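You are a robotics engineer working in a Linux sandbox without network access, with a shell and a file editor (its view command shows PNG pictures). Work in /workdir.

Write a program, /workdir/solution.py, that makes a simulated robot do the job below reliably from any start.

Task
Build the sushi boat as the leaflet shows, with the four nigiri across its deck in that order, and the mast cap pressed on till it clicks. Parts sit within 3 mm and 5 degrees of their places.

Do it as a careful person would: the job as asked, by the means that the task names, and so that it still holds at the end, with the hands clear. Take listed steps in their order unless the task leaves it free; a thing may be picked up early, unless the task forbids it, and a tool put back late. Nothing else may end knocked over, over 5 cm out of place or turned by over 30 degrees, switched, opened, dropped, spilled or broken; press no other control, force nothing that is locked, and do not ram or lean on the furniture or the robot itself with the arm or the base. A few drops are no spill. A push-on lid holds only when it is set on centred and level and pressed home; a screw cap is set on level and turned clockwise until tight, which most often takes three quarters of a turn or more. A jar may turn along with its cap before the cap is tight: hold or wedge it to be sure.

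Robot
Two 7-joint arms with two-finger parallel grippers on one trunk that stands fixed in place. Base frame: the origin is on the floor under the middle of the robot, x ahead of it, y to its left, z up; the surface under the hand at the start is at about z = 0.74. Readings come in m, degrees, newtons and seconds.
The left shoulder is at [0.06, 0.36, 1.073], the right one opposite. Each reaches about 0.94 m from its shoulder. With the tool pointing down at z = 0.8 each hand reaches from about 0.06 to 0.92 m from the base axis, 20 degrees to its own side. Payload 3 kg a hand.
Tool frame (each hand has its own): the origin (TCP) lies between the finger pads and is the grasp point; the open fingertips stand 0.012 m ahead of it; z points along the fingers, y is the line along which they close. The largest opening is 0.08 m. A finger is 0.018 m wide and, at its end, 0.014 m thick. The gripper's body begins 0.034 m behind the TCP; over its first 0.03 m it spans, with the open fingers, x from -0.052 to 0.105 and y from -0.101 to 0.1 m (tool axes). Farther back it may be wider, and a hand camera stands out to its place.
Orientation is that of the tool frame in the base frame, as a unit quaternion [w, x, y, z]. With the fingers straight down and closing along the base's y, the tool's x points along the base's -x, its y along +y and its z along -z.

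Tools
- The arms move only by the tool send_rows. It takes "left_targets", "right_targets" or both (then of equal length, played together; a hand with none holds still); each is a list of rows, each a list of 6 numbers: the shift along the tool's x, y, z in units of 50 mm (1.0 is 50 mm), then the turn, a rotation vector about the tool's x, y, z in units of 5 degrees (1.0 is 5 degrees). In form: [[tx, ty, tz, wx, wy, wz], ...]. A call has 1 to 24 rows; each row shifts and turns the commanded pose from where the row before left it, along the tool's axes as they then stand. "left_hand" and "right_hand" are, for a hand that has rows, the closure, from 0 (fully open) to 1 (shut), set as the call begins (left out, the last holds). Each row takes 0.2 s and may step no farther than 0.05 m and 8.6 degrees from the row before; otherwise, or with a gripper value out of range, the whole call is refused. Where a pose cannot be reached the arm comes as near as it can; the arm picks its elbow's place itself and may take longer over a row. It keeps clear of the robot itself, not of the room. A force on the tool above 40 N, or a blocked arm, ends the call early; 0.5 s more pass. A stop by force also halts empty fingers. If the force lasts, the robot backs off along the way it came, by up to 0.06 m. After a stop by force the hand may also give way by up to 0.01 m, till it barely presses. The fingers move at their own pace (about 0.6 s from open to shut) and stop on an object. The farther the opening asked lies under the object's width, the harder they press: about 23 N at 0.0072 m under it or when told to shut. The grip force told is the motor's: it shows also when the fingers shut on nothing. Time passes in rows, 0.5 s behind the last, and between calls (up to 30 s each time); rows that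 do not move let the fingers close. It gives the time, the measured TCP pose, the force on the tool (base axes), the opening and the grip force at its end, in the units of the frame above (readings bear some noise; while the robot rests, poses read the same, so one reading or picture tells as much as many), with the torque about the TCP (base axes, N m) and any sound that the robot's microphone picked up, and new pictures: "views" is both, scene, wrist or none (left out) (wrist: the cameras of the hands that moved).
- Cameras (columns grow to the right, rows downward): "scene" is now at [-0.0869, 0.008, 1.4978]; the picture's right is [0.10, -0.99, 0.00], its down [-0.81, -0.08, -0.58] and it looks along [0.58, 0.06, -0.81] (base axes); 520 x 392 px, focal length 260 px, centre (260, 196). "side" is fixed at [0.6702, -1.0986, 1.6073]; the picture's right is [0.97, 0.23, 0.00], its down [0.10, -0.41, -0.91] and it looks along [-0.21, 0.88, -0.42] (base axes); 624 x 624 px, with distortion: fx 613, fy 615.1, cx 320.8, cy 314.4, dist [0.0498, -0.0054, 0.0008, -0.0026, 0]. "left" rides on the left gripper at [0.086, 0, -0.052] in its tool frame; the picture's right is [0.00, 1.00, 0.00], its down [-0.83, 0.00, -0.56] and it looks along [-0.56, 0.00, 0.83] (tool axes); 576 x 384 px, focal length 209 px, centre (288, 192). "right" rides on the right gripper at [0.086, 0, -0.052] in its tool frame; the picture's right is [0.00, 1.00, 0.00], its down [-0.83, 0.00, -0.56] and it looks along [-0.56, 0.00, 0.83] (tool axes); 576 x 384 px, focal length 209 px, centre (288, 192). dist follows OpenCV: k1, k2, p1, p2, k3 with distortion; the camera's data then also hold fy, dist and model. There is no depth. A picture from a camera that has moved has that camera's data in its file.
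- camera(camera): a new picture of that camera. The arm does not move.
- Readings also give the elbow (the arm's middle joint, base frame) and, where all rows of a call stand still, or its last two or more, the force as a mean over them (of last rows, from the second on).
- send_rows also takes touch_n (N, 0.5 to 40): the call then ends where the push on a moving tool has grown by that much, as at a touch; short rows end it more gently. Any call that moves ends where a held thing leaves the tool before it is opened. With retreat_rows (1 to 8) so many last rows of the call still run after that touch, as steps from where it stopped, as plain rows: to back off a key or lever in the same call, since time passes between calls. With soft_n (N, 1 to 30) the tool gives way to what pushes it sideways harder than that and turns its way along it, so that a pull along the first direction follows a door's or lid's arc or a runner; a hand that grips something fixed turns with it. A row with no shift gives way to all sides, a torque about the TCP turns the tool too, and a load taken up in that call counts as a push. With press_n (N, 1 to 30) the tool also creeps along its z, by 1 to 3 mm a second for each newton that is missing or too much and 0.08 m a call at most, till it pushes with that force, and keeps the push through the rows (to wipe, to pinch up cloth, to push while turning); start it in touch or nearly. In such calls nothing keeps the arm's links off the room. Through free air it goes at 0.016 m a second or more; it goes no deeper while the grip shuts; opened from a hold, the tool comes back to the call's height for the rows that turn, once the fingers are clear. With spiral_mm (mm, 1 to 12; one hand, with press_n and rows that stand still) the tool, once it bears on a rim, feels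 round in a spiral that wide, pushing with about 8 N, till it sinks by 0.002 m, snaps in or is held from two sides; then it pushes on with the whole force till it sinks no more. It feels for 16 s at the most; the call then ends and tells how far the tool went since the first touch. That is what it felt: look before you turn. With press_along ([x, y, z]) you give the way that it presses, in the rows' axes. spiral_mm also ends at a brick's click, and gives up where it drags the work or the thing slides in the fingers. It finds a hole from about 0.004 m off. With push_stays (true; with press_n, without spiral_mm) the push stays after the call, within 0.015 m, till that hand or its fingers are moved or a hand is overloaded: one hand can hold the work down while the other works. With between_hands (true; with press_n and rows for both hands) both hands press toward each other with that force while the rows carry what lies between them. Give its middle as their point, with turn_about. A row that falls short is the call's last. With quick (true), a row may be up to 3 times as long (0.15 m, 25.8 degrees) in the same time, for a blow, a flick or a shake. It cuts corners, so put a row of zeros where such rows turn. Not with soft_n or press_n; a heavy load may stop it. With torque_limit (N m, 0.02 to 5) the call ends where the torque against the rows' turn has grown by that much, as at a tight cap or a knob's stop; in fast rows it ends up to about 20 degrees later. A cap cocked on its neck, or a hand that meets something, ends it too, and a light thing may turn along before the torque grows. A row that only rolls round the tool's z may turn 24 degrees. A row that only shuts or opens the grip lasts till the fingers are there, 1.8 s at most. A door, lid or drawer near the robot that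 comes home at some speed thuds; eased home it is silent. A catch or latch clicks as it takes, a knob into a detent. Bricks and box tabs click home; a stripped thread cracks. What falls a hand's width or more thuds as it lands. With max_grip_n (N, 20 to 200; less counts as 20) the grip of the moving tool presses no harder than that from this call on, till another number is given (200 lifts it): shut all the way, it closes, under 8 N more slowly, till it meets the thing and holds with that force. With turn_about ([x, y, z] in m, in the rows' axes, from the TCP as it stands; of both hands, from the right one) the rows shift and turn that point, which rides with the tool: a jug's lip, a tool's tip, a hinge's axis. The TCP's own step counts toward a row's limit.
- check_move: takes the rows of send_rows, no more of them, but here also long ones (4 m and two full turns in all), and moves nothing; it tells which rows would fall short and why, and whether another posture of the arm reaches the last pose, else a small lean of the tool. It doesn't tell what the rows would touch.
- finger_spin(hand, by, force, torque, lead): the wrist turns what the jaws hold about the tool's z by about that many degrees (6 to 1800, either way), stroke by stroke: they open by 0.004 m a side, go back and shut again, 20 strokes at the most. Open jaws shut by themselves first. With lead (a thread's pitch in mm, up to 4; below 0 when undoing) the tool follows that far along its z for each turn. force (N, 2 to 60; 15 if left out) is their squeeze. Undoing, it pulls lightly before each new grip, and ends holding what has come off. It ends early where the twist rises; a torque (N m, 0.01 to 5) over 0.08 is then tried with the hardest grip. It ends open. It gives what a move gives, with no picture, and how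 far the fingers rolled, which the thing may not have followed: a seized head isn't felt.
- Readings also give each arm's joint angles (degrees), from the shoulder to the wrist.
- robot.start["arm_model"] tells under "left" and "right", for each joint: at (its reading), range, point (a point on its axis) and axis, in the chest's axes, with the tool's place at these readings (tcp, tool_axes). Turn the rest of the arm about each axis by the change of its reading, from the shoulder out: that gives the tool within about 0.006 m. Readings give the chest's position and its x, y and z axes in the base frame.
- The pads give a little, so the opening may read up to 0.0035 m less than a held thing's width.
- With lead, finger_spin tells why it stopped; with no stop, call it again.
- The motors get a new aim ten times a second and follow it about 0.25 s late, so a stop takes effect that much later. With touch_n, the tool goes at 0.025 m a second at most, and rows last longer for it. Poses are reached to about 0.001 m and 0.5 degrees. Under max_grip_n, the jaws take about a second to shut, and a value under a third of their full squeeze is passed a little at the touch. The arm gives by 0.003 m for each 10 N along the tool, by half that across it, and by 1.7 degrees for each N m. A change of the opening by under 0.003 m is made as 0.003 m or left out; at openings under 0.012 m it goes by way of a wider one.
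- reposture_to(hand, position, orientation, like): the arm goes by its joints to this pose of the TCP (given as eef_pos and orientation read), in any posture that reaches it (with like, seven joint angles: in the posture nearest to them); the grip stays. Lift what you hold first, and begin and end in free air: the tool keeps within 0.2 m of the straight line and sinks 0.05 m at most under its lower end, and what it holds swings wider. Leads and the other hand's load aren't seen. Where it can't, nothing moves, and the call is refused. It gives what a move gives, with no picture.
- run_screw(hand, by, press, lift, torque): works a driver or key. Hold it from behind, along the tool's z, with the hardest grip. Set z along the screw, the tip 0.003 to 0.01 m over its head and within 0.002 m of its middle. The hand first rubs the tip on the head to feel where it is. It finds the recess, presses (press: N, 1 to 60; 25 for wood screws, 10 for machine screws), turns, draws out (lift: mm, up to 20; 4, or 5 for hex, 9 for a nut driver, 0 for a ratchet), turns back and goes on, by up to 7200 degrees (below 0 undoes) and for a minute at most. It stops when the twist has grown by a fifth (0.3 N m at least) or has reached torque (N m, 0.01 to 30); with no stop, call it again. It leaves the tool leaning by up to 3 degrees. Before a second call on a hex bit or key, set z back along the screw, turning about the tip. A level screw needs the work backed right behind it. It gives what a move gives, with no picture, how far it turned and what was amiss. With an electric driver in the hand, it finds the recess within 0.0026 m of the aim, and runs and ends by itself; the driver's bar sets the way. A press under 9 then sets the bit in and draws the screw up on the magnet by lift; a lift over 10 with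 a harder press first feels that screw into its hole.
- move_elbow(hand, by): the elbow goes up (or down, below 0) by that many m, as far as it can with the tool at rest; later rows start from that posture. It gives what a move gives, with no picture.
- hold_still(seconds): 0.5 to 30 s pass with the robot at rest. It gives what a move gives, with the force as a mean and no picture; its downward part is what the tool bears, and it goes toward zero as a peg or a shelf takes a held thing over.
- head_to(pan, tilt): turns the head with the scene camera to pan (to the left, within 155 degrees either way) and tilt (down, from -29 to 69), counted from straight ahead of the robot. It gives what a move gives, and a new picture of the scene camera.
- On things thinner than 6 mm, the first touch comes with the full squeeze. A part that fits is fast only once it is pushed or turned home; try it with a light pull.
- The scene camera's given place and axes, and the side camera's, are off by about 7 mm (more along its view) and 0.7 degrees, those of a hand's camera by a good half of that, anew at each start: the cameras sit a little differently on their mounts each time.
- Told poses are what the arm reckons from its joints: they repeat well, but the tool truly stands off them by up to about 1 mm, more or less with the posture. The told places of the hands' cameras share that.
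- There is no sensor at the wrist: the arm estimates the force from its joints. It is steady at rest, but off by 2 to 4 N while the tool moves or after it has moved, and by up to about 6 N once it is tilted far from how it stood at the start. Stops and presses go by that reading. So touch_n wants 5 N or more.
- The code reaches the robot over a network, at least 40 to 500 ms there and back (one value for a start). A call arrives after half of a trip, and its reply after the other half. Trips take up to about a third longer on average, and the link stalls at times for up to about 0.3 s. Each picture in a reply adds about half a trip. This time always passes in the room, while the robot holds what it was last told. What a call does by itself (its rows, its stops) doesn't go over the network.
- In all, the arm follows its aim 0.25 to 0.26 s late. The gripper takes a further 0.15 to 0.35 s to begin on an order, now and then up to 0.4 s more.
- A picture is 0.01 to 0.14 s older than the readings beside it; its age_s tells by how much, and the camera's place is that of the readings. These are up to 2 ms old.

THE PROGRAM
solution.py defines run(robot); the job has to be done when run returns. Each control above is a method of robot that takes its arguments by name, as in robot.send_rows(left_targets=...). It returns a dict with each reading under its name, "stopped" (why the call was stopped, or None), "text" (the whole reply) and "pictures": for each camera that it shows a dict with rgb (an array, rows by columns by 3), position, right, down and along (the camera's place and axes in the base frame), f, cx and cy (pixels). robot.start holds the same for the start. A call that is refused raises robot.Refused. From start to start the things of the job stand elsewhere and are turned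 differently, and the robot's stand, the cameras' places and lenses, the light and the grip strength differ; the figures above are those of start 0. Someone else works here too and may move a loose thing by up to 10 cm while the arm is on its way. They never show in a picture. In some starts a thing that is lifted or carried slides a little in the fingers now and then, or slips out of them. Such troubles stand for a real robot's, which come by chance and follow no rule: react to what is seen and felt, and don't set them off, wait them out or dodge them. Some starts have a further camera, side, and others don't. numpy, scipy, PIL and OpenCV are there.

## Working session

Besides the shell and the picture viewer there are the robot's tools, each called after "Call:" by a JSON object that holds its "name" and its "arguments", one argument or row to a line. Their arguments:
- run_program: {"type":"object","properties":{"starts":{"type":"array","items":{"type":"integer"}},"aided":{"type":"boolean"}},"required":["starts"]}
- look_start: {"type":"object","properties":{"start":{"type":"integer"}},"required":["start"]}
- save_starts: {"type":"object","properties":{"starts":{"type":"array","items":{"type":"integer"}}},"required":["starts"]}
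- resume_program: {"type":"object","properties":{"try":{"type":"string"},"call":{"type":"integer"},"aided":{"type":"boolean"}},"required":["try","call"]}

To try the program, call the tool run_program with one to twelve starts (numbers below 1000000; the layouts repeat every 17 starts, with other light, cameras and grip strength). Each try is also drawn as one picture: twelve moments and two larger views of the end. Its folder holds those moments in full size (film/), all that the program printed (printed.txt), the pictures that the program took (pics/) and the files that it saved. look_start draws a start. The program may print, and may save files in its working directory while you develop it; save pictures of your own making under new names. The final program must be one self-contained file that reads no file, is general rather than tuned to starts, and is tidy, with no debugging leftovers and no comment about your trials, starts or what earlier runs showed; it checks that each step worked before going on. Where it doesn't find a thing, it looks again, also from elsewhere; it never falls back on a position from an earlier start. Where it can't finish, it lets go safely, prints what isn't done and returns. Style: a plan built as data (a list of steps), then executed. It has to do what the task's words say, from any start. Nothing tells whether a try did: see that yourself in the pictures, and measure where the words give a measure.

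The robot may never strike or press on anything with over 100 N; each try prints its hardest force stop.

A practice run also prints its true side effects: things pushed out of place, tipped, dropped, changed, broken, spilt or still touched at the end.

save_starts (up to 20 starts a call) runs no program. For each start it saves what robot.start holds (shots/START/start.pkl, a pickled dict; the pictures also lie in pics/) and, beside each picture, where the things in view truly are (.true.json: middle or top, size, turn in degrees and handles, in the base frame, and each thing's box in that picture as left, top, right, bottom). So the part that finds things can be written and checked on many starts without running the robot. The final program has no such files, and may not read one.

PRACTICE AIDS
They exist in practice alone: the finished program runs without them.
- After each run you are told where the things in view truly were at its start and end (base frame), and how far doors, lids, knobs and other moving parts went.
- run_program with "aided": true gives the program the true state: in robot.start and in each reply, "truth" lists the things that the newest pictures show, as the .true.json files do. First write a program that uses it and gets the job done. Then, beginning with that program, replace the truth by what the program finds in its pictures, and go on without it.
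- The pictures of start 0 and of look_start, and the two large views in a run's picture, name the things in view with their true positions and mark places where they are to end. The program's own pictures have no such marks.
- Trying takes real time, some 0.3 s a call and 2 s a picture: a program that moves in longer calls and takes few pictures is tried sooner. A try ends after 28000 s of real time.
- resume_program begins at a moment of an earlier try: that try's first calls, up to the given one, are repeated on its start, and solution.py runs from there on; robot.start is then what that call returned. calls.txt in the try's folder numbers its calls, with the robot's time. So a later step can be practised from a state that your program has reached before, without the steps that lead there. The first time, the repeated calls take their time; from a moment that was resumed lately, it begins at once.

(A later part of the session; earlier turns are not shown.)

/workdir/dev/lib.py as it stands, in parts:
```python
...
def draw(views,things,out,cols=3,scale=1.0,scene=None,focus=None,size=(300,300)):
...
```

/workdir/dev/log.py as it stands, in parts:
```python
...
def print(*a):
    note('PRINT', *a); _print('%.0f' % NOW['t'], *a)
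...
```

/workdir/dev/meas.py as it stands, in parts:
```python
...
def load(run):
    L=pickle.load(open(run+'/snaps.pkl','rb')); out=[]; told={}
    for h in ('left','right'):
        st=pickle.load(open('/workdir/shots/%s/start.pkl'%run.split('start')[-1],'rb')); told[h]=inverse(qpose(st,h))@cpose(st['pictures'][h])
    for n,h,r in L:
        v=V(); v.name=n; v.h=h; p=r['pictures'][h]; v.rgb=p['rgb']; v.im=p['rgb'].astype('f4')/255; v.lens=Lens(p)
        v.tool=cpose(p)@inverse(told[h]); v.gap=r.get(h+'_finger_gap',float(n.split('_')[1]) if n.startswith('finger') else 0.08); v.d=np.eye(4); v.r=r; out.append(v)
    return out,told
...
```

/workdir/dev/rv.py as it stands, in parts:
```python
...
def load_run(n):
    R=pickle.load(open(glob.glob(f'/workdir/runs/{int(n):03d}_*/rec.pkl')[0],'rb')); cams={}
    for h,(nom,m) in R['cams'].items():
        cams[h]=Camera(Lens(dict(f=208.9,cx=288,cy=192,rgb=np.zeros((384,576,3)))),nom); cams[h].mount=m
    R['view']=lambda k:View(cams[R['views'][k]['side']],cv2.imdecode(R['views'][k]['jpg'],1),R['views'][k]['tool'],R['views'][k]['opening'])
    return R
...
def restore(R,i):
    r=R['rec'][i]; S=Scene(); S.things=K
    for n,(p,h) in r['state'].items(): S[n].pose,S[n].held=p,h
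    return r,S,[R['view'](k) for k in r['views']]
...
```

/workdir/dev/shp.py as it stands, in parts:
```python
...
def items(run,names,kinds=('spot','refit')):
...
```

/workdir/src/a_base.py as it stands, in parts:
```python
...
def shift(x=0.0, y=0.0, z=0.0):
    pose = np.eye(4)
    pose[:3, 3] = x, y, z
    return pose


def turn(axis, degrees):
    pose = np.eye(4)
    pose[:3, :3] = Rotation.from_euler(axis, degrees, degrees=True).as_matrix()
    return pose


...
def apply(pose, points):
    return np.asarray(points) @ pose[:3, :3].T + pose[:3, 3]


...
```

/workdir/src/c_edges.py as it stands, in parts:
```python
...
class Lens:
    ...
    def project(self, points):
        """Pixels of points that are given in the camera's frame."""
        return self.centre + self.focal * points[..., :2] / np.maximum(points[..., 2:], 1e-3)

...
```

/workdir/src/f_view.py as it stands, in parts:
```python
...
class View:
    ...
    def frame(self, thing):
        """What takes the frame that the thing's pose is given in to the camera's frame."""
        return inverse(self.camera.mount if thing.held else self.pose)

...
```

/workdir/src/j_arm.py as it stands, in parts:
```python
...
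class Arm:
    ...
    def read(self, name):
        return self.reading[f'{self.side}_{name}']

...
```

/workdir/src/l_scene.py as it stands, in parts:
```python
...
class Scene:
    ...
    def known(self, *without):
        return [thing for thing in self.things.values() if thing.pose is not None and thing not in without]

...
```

```bash
cd /workdir && cat src/n_job.py
```

```text
# ---------------------------------------------------------------- doing the job

SURVEY = [(0.48, 0.33, 0), (0.53, 0.42, -90), (0.62, 0.33, 180), (0.56, 0.02, 180), (0.55, 0.02, 0), (0.53, 0.25, 90)]
FIRST_FOUND = ('slate', 'deck', *RAILINGS, 'roof', 'cabin')


@dataclass
class Step:
    action: Callable
    part: str = 'parts'
    seat: tuple = (0, 0, 0)  # mm, in the frame of the base
    depth: float = 0         # mm that the part slides in or on
    push: float = 0          # N
    base: str = 'hull'

    def __str__(self):
        return f'{self.action.__name__} {self.part}'.replace('_', ' ')


class Builder:
    def __init__(self, robot):
        self.robot, self.scene = robot, Scene()
        self.arms = [Arm(robot, side) for side in ('left', 'right')]

    def goal(self, step):
        return self.scene[step.base].pose @ shift(*np.multiply(step.seat, MM))

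    # ---- moving and looking

    def withdraw(self, arm):
        if apart(arm.aim, arm.home)[0] > 0.02:
            arm.travel(arm.home, self.scene.obstacles())

    def go(self, arm, goal):
        for other in self.arms:
            if other is not arm:
                self.withdraw(other)
        arm.travel(goal, self.scene.obstacles())

    def look_near(self, arm, tool, height):
        """Two pictures: one from a little to the side, then one from this height (m) above a pose of the tool."""
        aside, above = tool[:3, 1], raised(tool, height)
        ahead, views = unit(np.cross(aside, UP)), []
        for offset in (50 * ahead + 35 * aside + 20 * UP, 50 * ahead - 35 * aside + 20 * UP, 45 * aside + 30 * UP,
                       -45 * aside + 30 * UP):
            if arm.can_reach(shift(*offset * MM) @ above, self.scene.obstacles()):
                self.go(arm, shift(*offset * MM) @ above)
                views.append(arm.take_picture())
                break
        self.go(arm, above)
        return views + [arm.take_picture()]

    def look_over(self, arm, stations, distance=0.36):
        """Pictures from high up; a station is a place on the table and a bearing to look along."""
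        views = []
        for x, y, bearing in stations:
            pose = arm.camera.viewpoint(np.array([x, y, TABLE]), distance, bearing, 70)
            if arm.can_reach(pose, self.scene.obstacles()):
                self.go(arm, pose)
                views.append(arm.take_picture())
        return views

    def look_everywhere(self, arms, distance=0.36):
        return [view for arm in arms for view in self.look_over(
            arm, [(x, arm.outward * y, arm.outward * bearing) for x, y, bearing in SURVEY], distance)]

    def spot(self, thing, views, lifts=(0, 12)):
        """Looks for a thing in these pictures, and tells whether it is there."""
        others = self.scene.known(thing, *(self.scene.built if thing.name == 'hull' else []))
        pose = find(thing, views, others, lifts if thing.rests or len(lifts) == 1 else [0])
        if pose is not None:
            self.scene.relocate(thing, pose)
        return pose is not None

    def search(self, thing, arm, near):
        """Finds a thing that isn't where it was thought to be: round that place first, then everywhere."""
        lifts = (0, 12, HULL_TOP)
        arm.move(raised(arm.aim, max(0, 0.95 - arm.aim[2, 3])))
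        views = self.look_over(arm, [(*near[:2], bearing) for bearing in (0, 90, -90, 180)])
        if not self.spot(thing, views, lifts):
            views += self.look_everywhere([arm] if arm.load else self.arms)
            if not self.spot(thing, views, lifts):
                raise Setback(f'cannot find the {thing.name}')

    def survey(self, step):
        """Finds everything, and from the same pictures how the cameras sit on the hands."""
        scene, views = self.scene, [arm.take_picture() for arm in self.arms]

        def must_spot(name, lifts=(0, 12)):
            for distance in (0.42, 0.33, None):
                if self.spot(scene[name], views, lifts):
                    return
                if distance:
                    views.extend(self.look_everywhere(self.arms, distance))
            raise Setback(f'cannot find the {name}')

        def calibrate(names, reaches):
            for name in names:
                scene[name].pose = levelled(scene[name])
            adjust({scene[name]: FLAT for name in names}, views, scene.known(), reaches, [arm.camera for arm in self.arms])

        views += self.look_everywhere(self.arms)
        must_spot('hull')
        calibrate(['hull'], (14, 12, 12, 10, 10, 8, 8, 6, 6, 4, 4, 3, 3, 2))
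        for name in ('leaflet', *FIRST_FOUND):
            must_spot(name)
        calibrate(['hull', *FIRST_FOUND], (8, 8, 6, 6, 5, 5, 4, 4, 3, 3, 2, 2, 1.5, 1.5))
        for name in NIGIRI:
            must_spot(name)
        must_spot('sail', [SAIL_ON_STAND[2, 3] / MM])
        stands = [scene['stand'].at(pose @ inverse(SAIL_ON_STAND)) for pose in scene['sail'].pose @ scene['sail'].spins]
        scene['stand'].pose = max(stands, key=lambda stand: fit(stand, LEVEL, views, scene.known())).pose
        scene['mast'].pose, scene['sail'].pose = scene['stand'].pose @ [MAST_IN_STAND, SAIL_ON_STAND]
        must_spot('cap')
        scene.mark_ground()

    def refit(self, thing, slack, views):
        """Corrects the pose of a thing if these pictures show it near there, and tells whether they do."""
        trial = thing.at(thing.pose)
        shown = track(trial, slack, views, self.scene.known()) > thing.sharpness
        if shown:
            self.scene.relocate(thing, trial.pose)
        return shown

    def refit_hull(self, arm, views):
        hull = self.scene['hull']
        self.scene.relocate(hull, levelled(hull))
        if not self.refit(hull, LEVEL, views):
            self.search(hull, arm, hull.middle)
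            raise Setback('the hull was not where it had been')

    def refit_base(self, arm, step, views):
        self.refit_hull(arm, views)
        if step.base == 'mast':
            self.refit(self.scene['mast'], IN_SOCKET, views)

    def refit_load(self, arm, view):
        """Follows what the arm holds if it has slid in the fingers."""
        thing = arm.load
        if not arm.gripping:
            raise Setback(f'the {thing.name} slipped out')
        seen = thing.at(thing.pose)
        if self.refit(seen, IN_HAND, [view]):
            distance, angle = apart(inverse(thing.pose), inverse(seen.pose @ arm.bias))
            if distance > 3.5 * MM or angle > 3:
                thing.pose = seen.pose @ arm.bias

    # ---- taking and leaving

    def approach(self, thing, hold):
        """Goes above a thing and looks again. Gives the hold as it is now, or None if that one won't do any more."""
        arm, before = hold.arm, thing.middle
        arm.set_fingers(FULLY_OPEN)
        views = self.look_near(arm, hold.tool, 0.05)
        if not (self.spot(thing, views, (0, 12, HULL_TOP)) if thing.rests else self.refit(thing, SEATED, views)):
            self.search(thing, arm, before)
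            return None
        again = holds(thing, thing.pose, [hold.grip], [arm], self.scene.obstacles(thing), ROOMS_TO_TAKE)
        return next((new for new in again if np.less(apart(new.tool, hold.tool), (0.02, 20)).all()), None)

    def grasp(self, thing, hold):
        arm, width = hold.arm, hold.grip.width
        arm.set_fingers(hold.opening)
        arm.settle(raised(hold.tool, 0.04))
        if not arm.move(hold.tool, 0.005, touch=7) and apart(arm.pose, hold.tool)[0] > 2 * MM:
            raise Setback(f'a finger met something at the {thing.name}')
        arm.set_fingers(width - 2.2 * MM if thing.soft else 0)
        if thing.soft and not arm.gripping:
            arm.set_fingers(width - 5.2 * MM)
        if not (arm.gripping and 0.5 * width < arm.opening < width + 5 * MM):
            arm.set_fingers(hold.opening)
            raise Setback(f'missed the {thing.name}')
        arm.load, arm.taken, thing.held = thing, hold, True
        thing.pose = shift(*(inverse(arm.pose) @ hold.tool)[:3, 3] * [1, 0, 1]) @ inverse(hold.grip.pose)
        views, others = [arm.take_picture()], self.scene.known()
        adjust({thing: JUST_GRIPPED}, views, others)
        seen = thing.at(thing.pose)
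        adjust({seen: IN_HAND}, views, others)
        arm.bias = inverse(seen.pose) @ thing.pose
        arm.move(raised(arm.aim, 0.015 if thing.rests else 0.04), 0.005)
        self.refit_load(arm, arm.take_picture())

    def release(self, arm, opening):
        """Opens the fingers where they are, and rises till they are clear."""
        thing, arm.load = arm.load, None
        thing.pose, thing.held = arm.pose @ thing.pose, False
        arm.set_fingers(opening)
        arm.move(raised(arm.aim, 0.045), 0.01)

    def held_holds(self, arm, pose):
        """The ways to bring what the arm holds, as it now sits in the fingers, to a pose."""
        grip = Grip(inverse(arm.load.pose), arm.opening + 1.5 * MM)
        return holds(arm.load, pose, [grip], [arm], self.scene.obstacles(), ROOMS_TO_LEAVE)

    def park(self, arm, planned=None):
        """Sets what the arm holds down on an open part of the table, or else where it came from."""
        thing, scene = arm.load, self.scene
        found = self.held_holds(arm, planned) if planned is not None else []
        for rest, spot in itertools.product(thing.rests, scene.free_spots(thing, arm.aim[:3, 3])):
            found = found or [replace(hold, cost=hold.cost + extra) for pose in scene.parking_poses(thing, rest, spot)
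                              for leaning, extra in tipped(thing, pose) for hold in self.held_holds(arm, leaning)]
        hold = min(found, key=cost_of, default=arm.taken)
        height = 0.02 if thing.rests else 0.04
        self.go(arm, raised(hold.pose, height) @ inverse(thing.pose))
        self.refit_load(arm, arm.take_picture())
        arm.settle(raised(hold.pose, height) @ inverse(thing.pose))
        arm.move(raised(arm.aim, 0.5 * MM - height), 0.003, touch=6)
        self.release(arm, hold.opening + 6 * MM)
        thing.pose = levelled(thing) if thing.rests else hold.pose

    def insert(self, arm, step):
        """Brings the held part over its seat, lines it up by the pictures and pushes it home."""
        thing = arm.load
        found = self.held_holds(arm, self.goal(step))
        if not found:
            return self.park(arm)
        spin = inverse(self.goal(step)) @ found[0].pose

        def tool(height):
            return self.goal(step) @ spin @ shift(z=height * MM) @ inverse(thing.pose)

        views = self.look_near(arm, tool(step.depth), 0.025)
        for height in (step.depth + 12, step.depth + 4):
            self.refit_load(arm, views[-1])
            self.refit_base(arm, step, views)
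            arm.settle(tool(height))
            views.append(arm.take_picture())
        self.refit_load(arm, views[-1])
        self.refit_base(arm, step, views)
        arm.settle(tool(step.depth + 3))
        for _ in range(2):
            arm.move(tool(-0.3 * step.push), 0.002, touch=step.push or None)
            self.refit_load(arm, arm.take_picture())
            proud = (inverse(self.goal(step)) @ arm.pose @ thing.pose)[2, 3]
            if proud < 1.5 * MM:
                return self.release(arm, found[0].opening)
        arm.move(raised(arm.aim, step.depth * MM + 0.01 - proud), 0.005)
        raise Setback(f'the {thing.name} did not go home')

    def in_place(self, step, arm, views):
        """Whether the pictures show the part on its seat; if they don't, it counts as loose again."""
        scene, thing = self.scene, self.scene[step.part]
        self.refit_base(arm, step, views)
        goal = self.goal(step)
        thing.pose = goal
        shown = self.refit(thing, SEATED, views)
        distance = np.linalg.norm(thing.middle - apply(goal, thing.shape.middle))
        angle = min(apart(thing.pose @ spin, goal)[1] for spin in thing.spins)
        good = shown and distance < 2.3 * MM and (angle < 4 or thing.folds > 4)
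        scene.built = [part for part in scene.built if part is not thing] + [thing] * bool(good)
        thing.pose = goal if good else thing.pose
        return good

    def recover(self):
        """Backs off after a setback, and finds what has fallen from the fingers."""
        for arm in self.arms:
            fallen = arm.load if arm.load and not arm.gripping else None
            if fallen:
                place = apply(arm.pose, fallen.middle)
                arm.load, fallen.held, fallen.pose = None, False, None
                self.search(fallen, arm, place)
            elif arm.aim[2, 3] < 1.0:
                arm.move(raised(arm.aim, 0.03), 0.01, touch=10)

    def persist(self, attempt, tries=8):
        """Repeats an attempt till it succeeds."""
        trouble = None
        for _ in range(tries):
            try:
                if trouble:
                    self.recover()
                trouble = None
                if attempt():
                    return
            except Setback as setback:
                trouble = setback
                print('Setback:', setback)
        raise Setback(trouble or 'too many tries')

    def carry(self, step, direct=True):
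        """Takes a part to its seat, or to an open place on the way. Tells whether it got where it was meant to."""
        scene, thing = self.scene, self.scene[step.part]
        arm, parking = next((arm for arm in self.arms if arm.load), None), None
        if not arm:
            if thing.pose is None:
                self.search(thing, self.arms[0], scene['hull'].middle)
            _, take, leave = choose(scene, thing, self.goal(step), self.arms, direct)
            if not take:
                raise Setback(f'found no way to grip the {thing.name}')
            take = self.approach(thing, take)
            if not take:
                return False
            self.grasp(thing, take)
            arm, parking = take.arm, leave.pose if apart(leave.pose, self.goal(step))[0] > MM else None
        if parking is not None or not direct:
            self.park(arm, parking)
            return not direct
        self.insert(arm, step)
        if arm.load or np.linalg.norm((thing.pose - self.goal(step))[:3, 3]) > 0.02:
            return False
        return self.in_place(step, arm, self.look_near(arm, arm.aim, 0.01))

    def shut_in(self, step):
        """The later steps whose parts would be hard to get at once this step is done."""
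        scene, part = self.scene, self.scene[step.part]
        seated = apply(self.goal(step), part.shape.skin.points)
        for later in PLAN[PLAN.index(step) + 1:]:
            thing = scene.things.get(later.part)
            if later.action is step.action and thing.rests and cKDTree(seated).query(thing.middle)[0] < 0.2:
                now, then = (holds(thing, thing.pose, thing.grips, self.arms, obstacles, ROOMS_TO_TAKE)
                             for obstacles in (scene.obstacles(thing), np.vstack([scene.obstacles(thing, part), seated])))
                if now and (not then or then[0].cost > now[0].cost + 4):
                    yield later

    # ---- the steps

    def build_in(self, step):
        for later in self.shut_in(step):
            self.persist(lambda: self.carry(later, direct=False))
        self.persist(lambda: self.carry(step))

    def press_home(self, step):
        """Presses on the cap's tip with the shut fingers, harder and harder, till it clicks."""
        cap = self.scene[step.part]
        on_tip = grips((0, 0, cap.shape.high[2] / MM + 12), 0)

        def attempt():
            found = holds(cap, self.goal(step), on_tip, self.arms, self.scene.obstacles(cap), ROOMS_TO_LEAVE)
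            if not found:
                raise Setback('found no way to press the cap')
            arm = found[0].arm
            seat = inverse(self.goal(step)) @ found[0].tool
            self.refit_base(arm, step, self.look_near(arm, found[0].tool, 0.025))
            arm.set_fingers(0)
            arm.settle(raised(self.goal(step) @ seat, 0.006))
            arm.move(raised(arm.aim, -0.007), 0.002, touch=6)
            for force in np.arange(12, step.push + 1, 6):
                if not self.clicked:
                    arm.press(float(force))
            arm.move(raised(self.goal(step) @ seat, 0.04), 0.01)
            return self.clicked

        self.persist(lambda: self.clicked or attempt(), tries=3)

    @property
    def clicked(self):
        return any('snap' in arm.sounds for arm in self.arms)

    def let_go(self):
        """Sets down whatever is still held, and takes the hands away."""
        for arm in self.arms:
            with suppress(Setback):
                self.persist(lambda: not arm.load or self.park(arm), tries=4)
            with suppress(Setback):
                self.persist(lambda: self.withdraw(arm) or True, tries=4)


PLAN = [
    Step(Builder.survey),
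    Step(Builder.build_in, 'deck', (0, 0, -12), depth=12, push=12),
    Step(Builder.build_in, RAILINGS[0], (0, PIN_Y, 0), depth=10, push=14),
    Step(Builder.build_in, RAILINGS[1], (0, -PIN_Y, 0), depth=10, push=14),
    Step(Builder.build_in, 'cabin', (PEG, 0, 0), depth=10, push=12),
    Step(Builder.build_in, 'roof', (PEG, 0, 38), depth=8, push=10),
    *(Step(Builder.build_in, name, (x, 0, 0)) for name, x in zip(NIGIRI, (-69, -23, 23, 69))),
    Step(Builder.build_in, 'mast', (SOCKET, 0, -12), depth=26, push=12),
    Step(Builder.build_in, 'sail', (0, 0, 80), depth=101, push=10, base='mast'),
    Step(Builder.build_in, 'cap', (0, 0, 173), depth=8, push=6, base='mast'),
    Step(Builder.press_home, 'cap', (0, 0, 173), push=36, base='mast'),
]


def run(robot):
    builder = Builder(robot)
    for number, step in enumerate(PLAN):
        try:
            step.action(builder, step)
        except Setback as setback:
            print(f'Stopped: {setback}. Not done:', ', '.join(map(str, PLAN[number:])))
            break
    builder.let_go()
```

```bash
cd /workdir && ls runs | tail -5 && ls runs/022_start3 | head -20 && grep -n -A28 'APPROACH tuna' runs/022_start3/log.txt | cut -c1-190 | head -90
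```

```text
018_start3
019_start3
020_start3
021_start3
022_start3
calls.txt
film
film.png
log.txt
pics
printed.txt
rec.pkl
solution.py
101: 529.4 APPROACH tuna left cost0.0 w60 open78 lean0 [-0.0 0.0 17.3] call 243
102- 546.0  #69 spot tuna 2 views ratio1.07 sup0.83 moved1 err[-0.0 0.1 -0.4] yaw-0.9 tilt3/0
103- 546.0 GRASP tuna
104- 555.9   stop: stopped in row 3 (left hand): the held thing left the tool;  heard None F [2.2 -0.1 0.6]
105- 560.4  #70 tuna held 0.58>0.80  [0.0 0.0 -0.0 0.1 0.0 0.1] err[0.5 0.3 -0.5] yaw-0.0 tilt3/0
106- 560.4   gap57.4 force0.8 in hand [-0.2 -0.1 0.7 0.0 -0.0 0.0] bias [0.5 0.1 -0.3 -0.5 -1.8 0.1]
107- 560.4 INSERT tuna call 256
108- 574.0  #71 tuna held 0.68>0.78  [-0.8 0.1 0.3 -0.1 0.6 -0.2] err[0.5 0.1 -0.4] yaw-0.5 tilt0/3
109- 574.0  #72 hull  0.73>0.81  [-0.5 -0.8 0.2 0.0 0.0 -0.1] err[-0.5 0.2 0.2] yaw0.4 tilt0/0
110- 580.8  #73 tuna held 0.68>0.75  [-1.3 -0.0 0.8 0.2 0.8 0.1] err[-0.3 -0.2 -0.5] yaw-0.5 tilt0/3
111- 580.8  #74 hull  0.71>0.69  [-0.0 0.1 0.2 -0.0 0.1 0.0] err[-0.5 0.3 0.2] yaw0.5 tilt0/0
112- 587.7  #75 tuna held 0.61>0.78  [-3.3 -0.2 1.9 0.0 -0.2 -0.5] err[0.2 0.1 -0.4] yaw-0.4 tilt0/3
113- 587.7  #76 hull  0.68>0.68  [0.0 0.0 0.3 -0.0 0.1 0.0] err[-0.5 0.3 0.3] yaw0.5 tilt0/0
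114- 596.2  #77 tuna held 0.36>0.68  [-0.6 -0.1 -0.2 0.6 -0.4 -0.2] err[-0.4 -3.5 -2.4] yaw0.4 tilt0/3
115- 596.2 RELEASE tuna F [1.4 0.3 0.5]
116- 607.3  #78 hull  0.85>0.86  [0.0 0.1 0.1 -0.1 0.1 0.0] err[-0.5 0.4 0.0] yaw0.5 tilt0/0
117- 607.3  #79 tuna  0.11>0.71  [-0.3 1.7 -2.6 2.6 -0.3 -0.1] err[-0.8 -2.1 -3.0] yaw0.4 tilt2/0
118- 607.3 NOT IN PLACE tuna
119: 607.3 APPROACH tuna left cost3.0 w60 open66 lean2 [-0.0 0.0 17.3] call 281
120- 617.9  #80 spot tuna 2 views ratio1.14 sup0.63 moved1 err[-0.6 -1.8 -2.5] yaw1.1 tilt3/0
121- 617.9 GRASP tuna
122- 636.9  #81 tuna held 0.15>0.77  [0.4 0.8 -1.2 1.5 1.1 -0.3] err[0.3 -1.6 -3.0] yaw0.1 tilt3/0
123- 636.9   gap56.3 force2.7 in hand [-0.3 0.0 0.2 -0.0 -0.0 0.0] bias [-0.1 0.0 -0.5 -0.1 -2.0 0.0]
124- 636.9 INSERT tuna call 295
125- 646.0  #82 tuna held 0.15>0.79  [0.9 0.9 -1.6 0.8 0.7 -1.2] err[0.2 -1.6 -2.6] yaw0.6 tilt0/3
126- 646.0  #83 hull  0.75>0.74  [0.2 0.0 -0.2 -0.0 0.2 0.1] err[-0.3 0.5 -0.2] yaw0.6 tilt0/0
127- 649.3  #84 tuna held 0.14>0.73  [0.3 0.8 -1.0 1.9 1.3 0.3] err[0.6 -1.7 -2.6] yaw0.6 tilt0/3
128- 649.3  #85 hull  0.73>0.73  [0.0 -0.0 -0.1 -0.0 0.0 0.0] err[-0.3 0.4 -0.1] yaw0.6 tilt0/0
129- 654.3  #86 tuna held 0.17>0.69  [-3.5 -0.4 0.9 1.3 -0.6 -0.3] err[0.1 -1.8 -2.6] yaw0.6 tilt0/3
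130- 654.3  #87 hull  0.75>0.76  [0.0 0.0 -0.0 -0.0 0.0 0.0] err[-0.2 0.5 -0.1] yaw0.6 tilt0/0
131- 662.7  #88 tuna held 0.00>0.75  [-0.2 -0.1 -0.3 0.1 1.6 0.0] err[0.5 -5.5 -3.5] yaw0.9 tilt0/2
132- 662.7 RELEASE tuna F [-0.3 2.4 1.0]
133- 673.5  #89 hull  0.86>0.84  [-0.2 0.1 0.3 -0.1 0.1 -0.2] err[-0.4 0.5 0.2] yaw0.5 tilt0/0
134- 673.5  #90 tuna  0.22>0.69  [-0.6 2.2 -2.5 2.6 -1.0 -0.3] err[-1.0 -1.5 -2.6] yaw1.2 tilt3/0
135- 673.5 NOT IN PLACE tuna
136: 673.5 APPROACH tuna left cost3.0 w60 open66 lean3 [-0.0 0.0 17.3] call 317
137- 684.1  #91 spot tuna 2 views ratio1.19 sup0.63 moved0 err[-0.9 -1.4 -2.6] yaw1.5 tilt3/0
138- 684.1 GRASP tuna
139- 702.2  #92 tuna held 0.12>0.69  [-2.0 -0.2 0.1 0.3 0.6 -0.2] err[0.6 -1.6 -2.9] yaw1.0 tilt3/0
140- 702.2   gap57.4 force1.6 in hand [-0.5 0.0 -0.4 -0.0 -0.0 0.0] bias [0.1 -0.0 0.1 0.0 -0.2 0.0]
141- 702.2 INSERT tuna call 331
142- 711.5  #93 tuna held 0.11>0.79  [1.1 0.9 -2.4 1.4 -1.1 0.4] err[0.1 -1.4 -3.0] yaw1.6 tilt0/3
143- 711.5  #94 hull  0.74>0.73  [-0.0 -0.2 -0.0 -0.0 0.0 0.0] err[-0.4 0.4 -0.0] yaw0.5 tilt0/0
144- 718.2  #95 tuna held 0.13>0.69  [-1.6 -0.1 -0.1 0.2 0.2 -0.3] err[0.6 -1.8 -2.5] yaw1.2 tilt0/4
145- 718.2  #96 hull  0.73>0.73  [0.0 -0.0 -0.0 -0.0 0.1 0.0] err[-0.4 0.4 -0.0] yaw0.5 tilt0/0
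146- 725.0  #97 tuna held 0.18>0.70  [-1.9 -0.3 -0.7 1.1 -2.2 0.3] err[0.3 -1.2 -2.4] yaw1.5 tilt0/3
147- 725.0  #98 hull  0.71>0.72  [0.0 0.0 0.1 -0.1 0.0 0.0] err[-0.4 0.4 0.0] yaw0.5 tilt0/0
148- 731.8  #99 tuna held 0.00>0.00 REJECTED [-0.1 0.0 -0.1 -0.0 0.2 -0.0] err[0.4 -1.2 -2.0] yaw1.5 tilt0/3
149- 731.8 RELEASE tuna F [1.1 0.5 1.7]
150- 742.5  #100 hull  0.81>0.80  [0.1 0.0 0.3 -0.0 0.1 -0.0] err[-0.3 0.4 0.3] yaw0.5 tilt0/0
151- 742.5  #101 tuna  0.40>0.64  [-0.2 0.7 -0.7 1.6 0.1 -1.0] err[0.5 -1.0 -0.8] yaw0.5 tilt2/0
152- 742.5 IN PLACE tuna
153- 742.5 APPROACH omelette left cost0.0 w60 open78 lean0 [-0.0 0.0 17.3] call 355
154- 757.9  #102 spot omelette 2 views ratio0.54 sup0.69 moved1 err[0.2 -0.3 -0.1] yaw-0.5 tilt0/0
155- 757.9 GRASP omelette
156- 773.0  #103 omelette held 0.55>0.79  [-1.9 -0.6 1.0 -0.4 -1.2 -0.1] err[-0.1 -0.7 -0.3] yaw0.4 tilt0/0
157- 773.0   gap58.0 force3.0 in hand [0.0 0.0 0.1 0.0 0.0 -0.0] bias [-0.3 0.3 0.1 0.5 1.0 0.2]
158- 773.0 INSERT omelette call 369
159- 784.6  #104 omelette held 0.55>0.82  [-0.2 0.0 -0.0 -0.3 -0.0 -0.4] err[-0.4 0.2 -0.2] yaw-0.3 tilt0/0
160- 784.6  #105 hull  0.88>0.87  [-0.1 0.0 0.2 -0.1 0.0 0.0] err[-0.4 0.5 0.2] yaw0.5 tilt0/0
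161- 791.4  #106 omelette held 0.57>0.82  [-0.3 0.1 0.1 -0.4 -0.0 -0.5] err[-0.0 -0.1 -0.3] yaw0.4 tilt0/1
162- 791.4  #107 hull  0.86>0.85  [0.0 0.0 0.2 -0.1 0.0 0.0] err[-0.4 0.5 0.1] yaw0.5 tilt0/0
163- 798.1  #108 omelette held 0.55>0.77  [-0.3 0.1 0.1 -0.2 0.0 -0.3] err[0.4 0.1 -0.3] yaw-0.4 tilt0/0
164- 798.1  #109 hull  0.85>0.83  [0.0 0.0 0.3 -0.1 0.0 0.0] err[-0.4 0.5 0.2] yaw0.5 tilt0/0
```

```bash
cd /workdir && cat dev/rz.py dev/shp.py dev/q3.py dev/lib.py | head -150
```

```text
"""zoomed fits: rz.py RUN rec[p][+]... ; p = prior instead of the result"""
exec(open('/workdir/dev/rv.py').read().split("if __name__")[0])
R=load_run(sys.argv[1]); ims=[]
for a in sys.argv[2:]:
    r,S,V=restore(R,int(a.rstrip('+p'))); t=S[r['name']]
    if r['result'][0] is not None and 'p' not in a: t.pose=r['result'][0]
    for v in (V if '+' in a else V[-1:]):
        d=np.linalg.norm(apply(v.frame(t),t.middle)); sc=float(np.clip(230*d/209/t.shape.radius,1.2,4))
        im=draw([v],[t],None,1,sc,S.known(),t,(520,400)); cv2.putText(im,a+' '+t.name,(30,20),0,.6,(0,255,255),2); ims.append(im)
while len(ims)%3: ims.append(ims[0]*0)
cv2.imwrite('/workdir/v/d.png',np.vstack([np.hstack(ims[i:i+3]) for i in range(0,len(ims),3)]))
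"""shape calibration on close views of resting things"""
exec(open('/workdir/dev/rv.py').read().split("if __name__")[0])
def items(run,names,kinds=('spot','refit')):
    R=load_run(run); out=[]
    for i,r in enumerate(R['rec']):
        if r['name'] in names and len(r['views'])==2 and r['result'][0] is not None and not r['state'][r['name']][1] and r['kind'] in kinds:
            r,S,V=restore(R,i); t=S[r['name']].at(r['result'][0])
            others=[o.at(o.pose) for o in S.known(S[r['name']])]
            if tilt_of(t.pose)>6 and t.name!='cap': continue
            t.pose=levelled(t); adjust({t:FLAT},V,others); out.append((run,i,t,V,others))
    return out
def score(its,make,p,show=False):
    tot=[]; cache={}
    for run,i,t,V,others in its:
        if t.name not in cache: cache[t.name]=make(t.name,**p)
        u=replace(t,shape=cache[t.name]); adjust({u:FLAT},V,others,(2,1.5))
        w=[]
        for tr in traces(u,V,others):
            o,c=likeliest_edges(tr.contrasts(2.5),2); w.append(np.minimum(1,c/.15)*np.exp(-.5*(o/.7)**2))
        tot.append(np.concatenate(w).mean())
    return np.array(tot)
def optimise(its,make,p,steps=(.5,.25),keys=None):
    best=score(its,make,p).mean(); print('start',round(best,3))
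    for st in steps:
        for k in keys or p:
            for sg in (1,-1):
                moved=False
                while True:
                    q={**p,k:round(p[k]+sg*st,2)}; s=score(its,make,q).mean()
                    if s<=best+5e-4: break
                    p,best,moved=q,s,True
                if moved: break
        print(st,round(best,3),p,flush=True)
    return p
exec(open('/workdir/dev/shp.py').read())
def make(colour,L=29.8,L2=29.8,top=25.5,drop=6.3,und=19.2,ud=5.7,w=13.2,rw=11,rl=23.4,rb=2.5,rc=2.5):
    t=[(L*u,top-drop*u*u) for u in np.linspace(-1,1,7)]; un=[(L2*u,und-ud*u*u) for u in np.linspace(-1,1,7)]
    solids=[Solid([(x,y,z) for x in (-w,w) for y,z in t[k:k+2]+un[k:k+2]],colour,drawn=False) for k in range(6)]
    solids.append(Solid(ring(rw-rc,rl-rc,0)+block(rw,rl-rc,rb,20)+block(rw-rc,rl,rb,20),'rice',smooth=True))
    if colour=='omelette': solids.append(Solid(block(13.5,5,18,26)+ring(11.3,5,2),'walnut',drawn=False))
    lines=[e for x in (-w,w) for e in loop([(x,y,z) for y,z in t+un[::-1]])]+[((-w,y,z),(w,y,z)) for y,z in (t[0],t[-1],un[0],un[-1])]
    return Shape(solids,lines)
import inspect
p={k:v.default for k,v in list(inspect.signature(make).parameters.items())[1:]}
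its=items(22,NIGIRI); print([(i[1],i[2].name) for i in its])
print(score(its,make,p)); p=optimise(its,make,p); print(score(its,make,p))
ims=[]
for run,i,t,V,o in its:
    if i in (69,101,102,112,114,124,125,135,113):
        u=replace(t,shape=make(t.name,**p)); adjust({u:FLAT},V,o); ims.append(draw(V[-1:],[u],None,1,4.5,o,u,(520,330)))
cv2.imwrite('/workdir/v/d.png',np.vstack([np.hstack(ims[i:i+3]) for i in range(0,9,3)]))
"""dev helpers: load the sources and the survey data"""
import sys,pickle,time,glob,os
FILES=sorted(glob.glob('/workdir/src/*.py'))
for f in FILES: exec(compile(open(f).read(),f,'exec'))
np.set_printoptions(precision=2,suppress=True,linewidth=200)
STARTS=sorted(int(os.path.basename(f)[1:-4]) for f in glob.glob('/workdir/data/s*.pkl'))
def qpose(r,h):
    q=r[h+'_orientation']; T=shift(*r[h+'_eef_pos']); T[:3,:3]=Rotation.from_quat([q[1],q[2],q[3],q[0]]).as_matrix(); return T
def load_survey(s):
    D=pickle.load(open(f'/workdir/data/s{s}.pkl','rb')); st=D['start']
    cams={h:Camera(Lens(st['pictures'][h]),inverse(qpose(st,h))@camera_pose(st['pictures'][h])) for h in ('left','right')}
    views=[View(cams[h],p['rgb'],camera_pose(p)@inverse(cams[h].nominal),o) for h,p,o in D['log']]
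    return D,cams,views
def draw(views,things,out,cols=3,scale=1.0,scene=None,focus=None,size=(300,300)):
    ims=[]
    for i,v in enumerate(views):
        im=cv2.resize((255*(v.rgb[...,::-1]/255.)**0.8).astype('u1'),None,fx=scale,fy=scale,interpolation=cv2.INTER_CUBIC)
        n=0
        for t in things:
            ix=v.edges_of(t,scene if scene is not None else things)
            if len(ix)<4: continue
            px=v.lens.project(apply(v.frame(t)@t.pose,t.shape.edges.points[ix])); w=Trace(t,v,ix).match(3)[1]
            if t is focus: n=len(ix)
            for p,ww in zip(px,w): cv2.circle(im,tuple(np.round(((p+.5)*scale-.5)*8).astype(int)),5,(0,255,0) if ww>0.08 else (255,0,255),-1,cv2.LINE_AA,3)
        if focus is not None:
            if not n: continue
            c=v.lens.project(apply(v.frame(focus),focus.middle))*scale; im=cv2.getRectSubPix(im,size,(round(c[0])+.5,round(c[1])+.5))
        im=np.ascontiguousarray(im[::-1,::-1]); cv2.putText(im,str(i),(5,20),0,0.6,(0,255,255),2); ims.append(im)
    while len(ims)%cols: ims.append(ims[0]*0)
    im=np.vstack([np.hstack(ims[i:i+cols]) for i in range(0,len(ims),cols)])
    if out: cv2.imwrite(out,im)
    return im
```

```bash
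cd /workdir && sed -n '248,258p;290,296p;326,332p;362,370p' runs/022_start3/calls.txt | cut -c1-330; python3 - <<'E'
import pickle
R=pickle.load(open('runs/022_start3/rec.pkl','rb'))
for k,v in enumerate(R['views']):
    if 540<v['t']<745:
        t=[x for x in v['truth'] if x['name']=='tuna nigiri']
        if t: print(k,round(v['t']),v['call'],round(v['opening']*1000,1),{a:b for a,b in t[0].items() if a not in('name','box','boxes')})
E
```

```text
248 545.0 s send_rows
249 546.0 s send_rows
250 549.6 s send_rows
251 551.3 s send_rows
252 554.2 s send_rows
253 555.9 s send_rows
254 557.0 s send_rows
255 559.3 s send_rows
256 560.4 s send_rows
257 563.9 s send_rows
258 568.0 s reposture_to
290 627.2 s send_rows
291 630.1 s send_rows
292 632.4 s send_rows
293 633.4 s send_rows
294 635.8 s send_rows
295 636.9 s send_rows
296 638.7 s send_rows
326 692.9 s send_rows
327 695.8 s send_rows
328 697.7 s send_rows
329 698.8 s send_rows
330 701.1 s send_rows
331 702.2 s send_rows
332 704.1 s send_rows
362 757.9 s send_rows
363 761.8 s send_rows
364 763.5 s send_rows
365 766.5 s send_rows
366 768.6 s send_rows
367 769.7 s send_rows
368 771.9 s send_rows
369 773.0 s send_rows
370 775.4 s send_rows
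69 543 247 79.5 {'centre': [0.416, 0.559, 0.753], 'size': [0.027, 0.06, 0.026], 'yaw': -83.0, 'tilt': 0, 'foot_top_z': [0.74, 0.766]}
70 546 249 79.5 {'centre': [0.416, 0.559, 0.753], 'size': [0.027, 0.06, 0.026], 'yaw': -83.0, 'tilt': 0, 'foot_top_z': [0.74, 0.766]}
71 557 254 57.7 {'centre': [0.416, 0.559, 0.753], 'size': [0.027, 0.06, 0.026], 'yaw': -84.0, 'tilt': 0, 'foot_top_z': [0.74, 0.766]}
72 560 256 57.4 {'centre': [0.416, 0.559, 0.768], 'size': [0.027, 0.06, 0.026], 'yaw': -84.0, 'tilt': 0, 'foot_top_z': [0.755, 0.781]}
73 571 260 57.4 {'centre': [0.604, 0.17, 0.851], 'size': [0.027, 0.06, 0.026], 'yaw': 94.0, 'tilt': 3, 'foot_top_z': [0.837, 0.865]}
74 574 262 57.4 {'centre': [0.565, 0.218, 0.831], 'size': [0.027, 0.06, 0.026], 'yaw': 94.0, 'tilt': 3, 'foot_top_z': [0.817, 0.845]}
75 581 266 57.4 {'centre': [0.566, 0.218, 0.818], 'size': [0.027, 0.06, 0.026], 'yaw': 94.0, 'tilt': 3, 'foot_top_z': [0.803, 0.832]}
76 588 270 57.4 {'centre': [0.565, 0.217, 0.809], 'size': [0.027, 0.06, 0.026], 'yaw': 94.0, 'tilt': 3, 'foot_top_z': [0.795, 0.823]}
77 596 275 57.4 {'centre': [0.566, 0.221, 0.807], 'size': [0.027, 0.06, 0.026], 'yaw': 93.0, 'tilt': 3, 'foot_top_z': [0.793, 0.821]}
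78 604 279 66.4 {'centre': [0.566, 0.221, 0.805], 'size': [0.027, 0.06, 0.026], 'yaw': 93.0, 'tilt': 0, 'foot_top_z': [0.792, 0.818]}
79 607 281 66.4 {'centre': [0.566, 0.221, 0.805], 'size': [0.027, 0.06, 0.026], 'yaw': 93.0, 'tilt': 0, 'foot_top_z': [0.792, 0.818]}
80 615 284 79.5 {'centre': [0.566, 0.221, 0.805], 'size': [0.027, 0.06, 0.026], 'yaw': 93.0, 'tilt': 0, 'foot_top_z': [0.792, 0.818]}
81 618 286 79.5 {'centre': [0.566, 0.221, 0.805], 'size': [0.027, 0.06, 0.026], 'yaw': 93.0, 'tilt': 0, 'foot_top_z': [0.792, 0.818]}
82 633 293 56.3 {'centre': [0.565, 0.221, 0.805], 'size': [0.027, 0.06, 0.026], 'yaw': 94.0, 'tilt': 0, 'foot_top_z': [0.792, 0.818]}
83 637 295 56.3 {'centre': [0.565, 0.221, 0.82], 'size': [0.027, 0.06, 0.026], 'yaw': 94.0, 'tilt': 0, 'foot_top_z': [0.807, 0.833]}
84 643 299 56.3 {'centre': [0.603, 0.171, 0.852], 'size': [0.027, 0.06, 0.026], 'yaw': 93.0, 'tilt': 3, 'foot_top_z': [0.838, 0.866]}
85 646 301 56.3 {'centre': [0.565, 0.219, 0.832], 'size': [0.027, 0.06, 0.026], 'yaw': 93.0, 'tilt': 3, 'foot_top_z': [0.818, 0.846]}
86 649 303 56.3 {'centre': [0.565, 0.219, 0.819], 'size': [0.027, 0.06, 0.026], 'yaw': 93.0, 'tilt': 3, 'foot_top_z': [0.805, 0.833]}
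87 654 306 56.3 {'centre': [0.565, 0.219, 0.811], 'size': [0.027, 0.06, 0.026], 'yaw': 93.0, 'tilt': 3, 'foot_top_z': [0.797, 0.825]}
88 663 311 56.3 {'centre': [0.565, 0.222, 0.808], 'size': [0.027, 0.06, 0.026], 'yaw': 93.0, 'tilt': 2, 'foot_top_z': [0.794, 0.821]}
89 670 315 66.4 {'centre': [0.566, 0.221, 0.805], 'size': [0.027, 0.06, 0.026], 'yaw': 92.0, 'tilt': 0, 'foot_top_z': [0.792, 0.818]}
90 674 317 66.4 {'centre': [0.566, 0.221, 0.805], 'size': [0.027, 0.06, 0.026], 'yaw': 92.0, 'tilt': 0, 'foot_top_z': [0.792, 0.818]}
91 681 320 80.0 {'centre': [0.566, 0.221, 0.805], 'size': [0.027, 0.06, 0.026], 'yaw': 92.0, 'tilt': 0, 'foot_top_z': [0.792, 0.818]}
92 684 322 80.0 {'centre': [0.566, 0.221, 0.805], 'size': [0.027, 0.06, 0.026], 'yaw': 92.0, 'tilt': 0, 'foot_top_z': [0.792, 0.818]}
93 699 329 57.4 {'centre': [0.565, 0.221, 0.805], 'size': [0.027, 0.06, 0.026], 'yaw': 93.0, 'tilt': 0, 'foot_top_z': [0.792, 0.818]}
94 702 331 57.4 {'centre': [0.565, 0.221, 0.82], 'size': [0.027, 0.06, 0.026], 'yaw': 93.0, 'tilt': 0, 'foot_top_z': [0.807, 0.833]}
95 708 335 57.4 {'centre': [0.603, 0.172, 0.853], 'size': [0.027, 0.06, 0.026], 'yaw': 92.0, 'tilt': 3, 'foot_top_z': [0.838, 0.867]}
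96 712 337 57.4 {'centre': [0.565, 0.219, 0.833], 'size': [0.027, 0.06, 0.026], 'yaw': 92.0, 'tilt': 3, 'foot_top_z': [0.818, 0.847]}
97 718 341 57.4 {'centre': [0.564, 0.219, 0.819], 'size': [0.027, 0.06, 0.026], 'yaw': 92.0, 'tilt': 4, 'foot_top_z': [0.805, 0.834]}
98 725 345 57.4 {'centre': [0.565, 0.218, 0.811], 'size': [0.027, 0.06, 0.026], 'yaw': 92.0, 'tilt': 3, 'foot_top_z': [0.797, 0.826]}
99 732 349 57.4 {'centre': [0.565, 0.219, 0.807], 'size': [0.027, 0.06, 0.026], 'yaw': 92.0, 'tilt': 3, 'foot_top_z': [0.793, 0.822]}
100 739 353 66.4 {'centre': [0.565, 0.219, 0.805], 'size': [0.027, 0.06, 0.026], 'yaw': 92.0, 'tilt': 0, 'foot_top_z': [0.792, 0.818]}
101 742 355 66.4 {'centre': [0.565, 0.219, 0.805], 'size': [0.027, 0.06, 0.026], 'yaw': 92.0, 'tilt': 0, 'foot_top_z': [0.792, 0.818]}
```

```bash
cd /workdir && cat dev/rv.py && cat > dev/q4.py <<'E'
exec(open('/workdir/dev/rv.py').read().split("if __name__")[0])
R=load_run('22'); ims=[]
for i in (69,79,90,101):
    r,S,V=restore(R,i); t=S['tuna']
    tr=[x for x in R['views'][r['views'][-1]]['truth'] if x['name']=='tuna nigiri'][0]
    t.pose=shift(tr['centre'][0],tr['centre'][1],tr['foot_top_z'][0])@turn('z',tr['yaw'])
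    for v in V:
        c=v.lens.project(apply(v.frame(t),t.middle))
        raw=cv2.resize(cv2.getRectSubPix(v.rgb[...,::-1].copy(),(130,90),(round(c[0])+.5,round(c[1])+.5)),None,fx=3,fy=3,interpolation=cv2.INTER_CUBIC)[::-1,::-1]
        ims+=[np.ascontiguousarray(raw),draw([v],[t],None,1,3,S.known(),t,(390,270))]
cv2.imwrite('/workdir/v/d.png',np.vstack([np.hstack(ims[i:i+4]) for i in range(0,len(ims),4)]))
E
export OMP_NUM_THREADS=1 OPENBLAS_NUM_THREADS=1; python3 dev/q4.py
```

```text
"""show recorded fits: rv.py RUN rec... ; draws the result on the views"""
exec(open('/workdir/dev/lib.py').read()); DBG=[]
def load_run(n):
    R=pickle.load(open(glob.glob(f'/workdir/runs/{int(n):03d}_*/rec.pkl')[0],'rb')); cams={}
    for h,(nom,m) in R['cams'].items():
        cams[h]=Camera(Lens(dict(f=208.9,cx=288,cy=192,rgb=np.zeros((384,576,3)))),nom); cams[h].mount=m
    R['view']=lambda k:View(cams[R['views'][k]['side']],cv2.imdecode(R['views'][k]['jpg'],1),R['views'][k]['tool'],R['views'][k]['opening'])
    return R
K=make_things()
def restore(R,i):
    r=R['rec'][i]; S=Scene(); S.things=K
    for n,(p,h) in r['state'].items(): S[n].pose,S[n].held=p,h
    return r,S,[R['view'](k) for k in r['views']]
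if __name__=='__main__':
    R=load_run(sys.argv[1]); ims=[]
    for a in sys.argv[2:]:
        if a[0]=='v':
            im=np.ascontiguousarray(R['view'](int(a[1:])).rgb[::-1,::-1,::-1]); ims.append(cv2.resize(im,None,fx=1.35,fy=1.35)); continue
        r,S,V=restore(R,int(a.rstrip('+'))); t=S[r['name']]
        if r['result'][0] is not None: t.pose=r['result'][0]
        for v in (V if a[-1]=='+' else V[-1:]):
            im=draw([v],[t] if t.pose is not None else [],None,1,1.35,S.known()); cv2.putText(im,a+' '+t.name,(30,20),0,.6,(0,255,255),2); ims.append(im)
    while len(ims)%2: ims.append(ims[0]*0)
    cv2.imwrite('/workdir/v/d.png',np.vstack([np.hstack(ims[i:i+2]) for i in range(0,len(ims),2)]))
```

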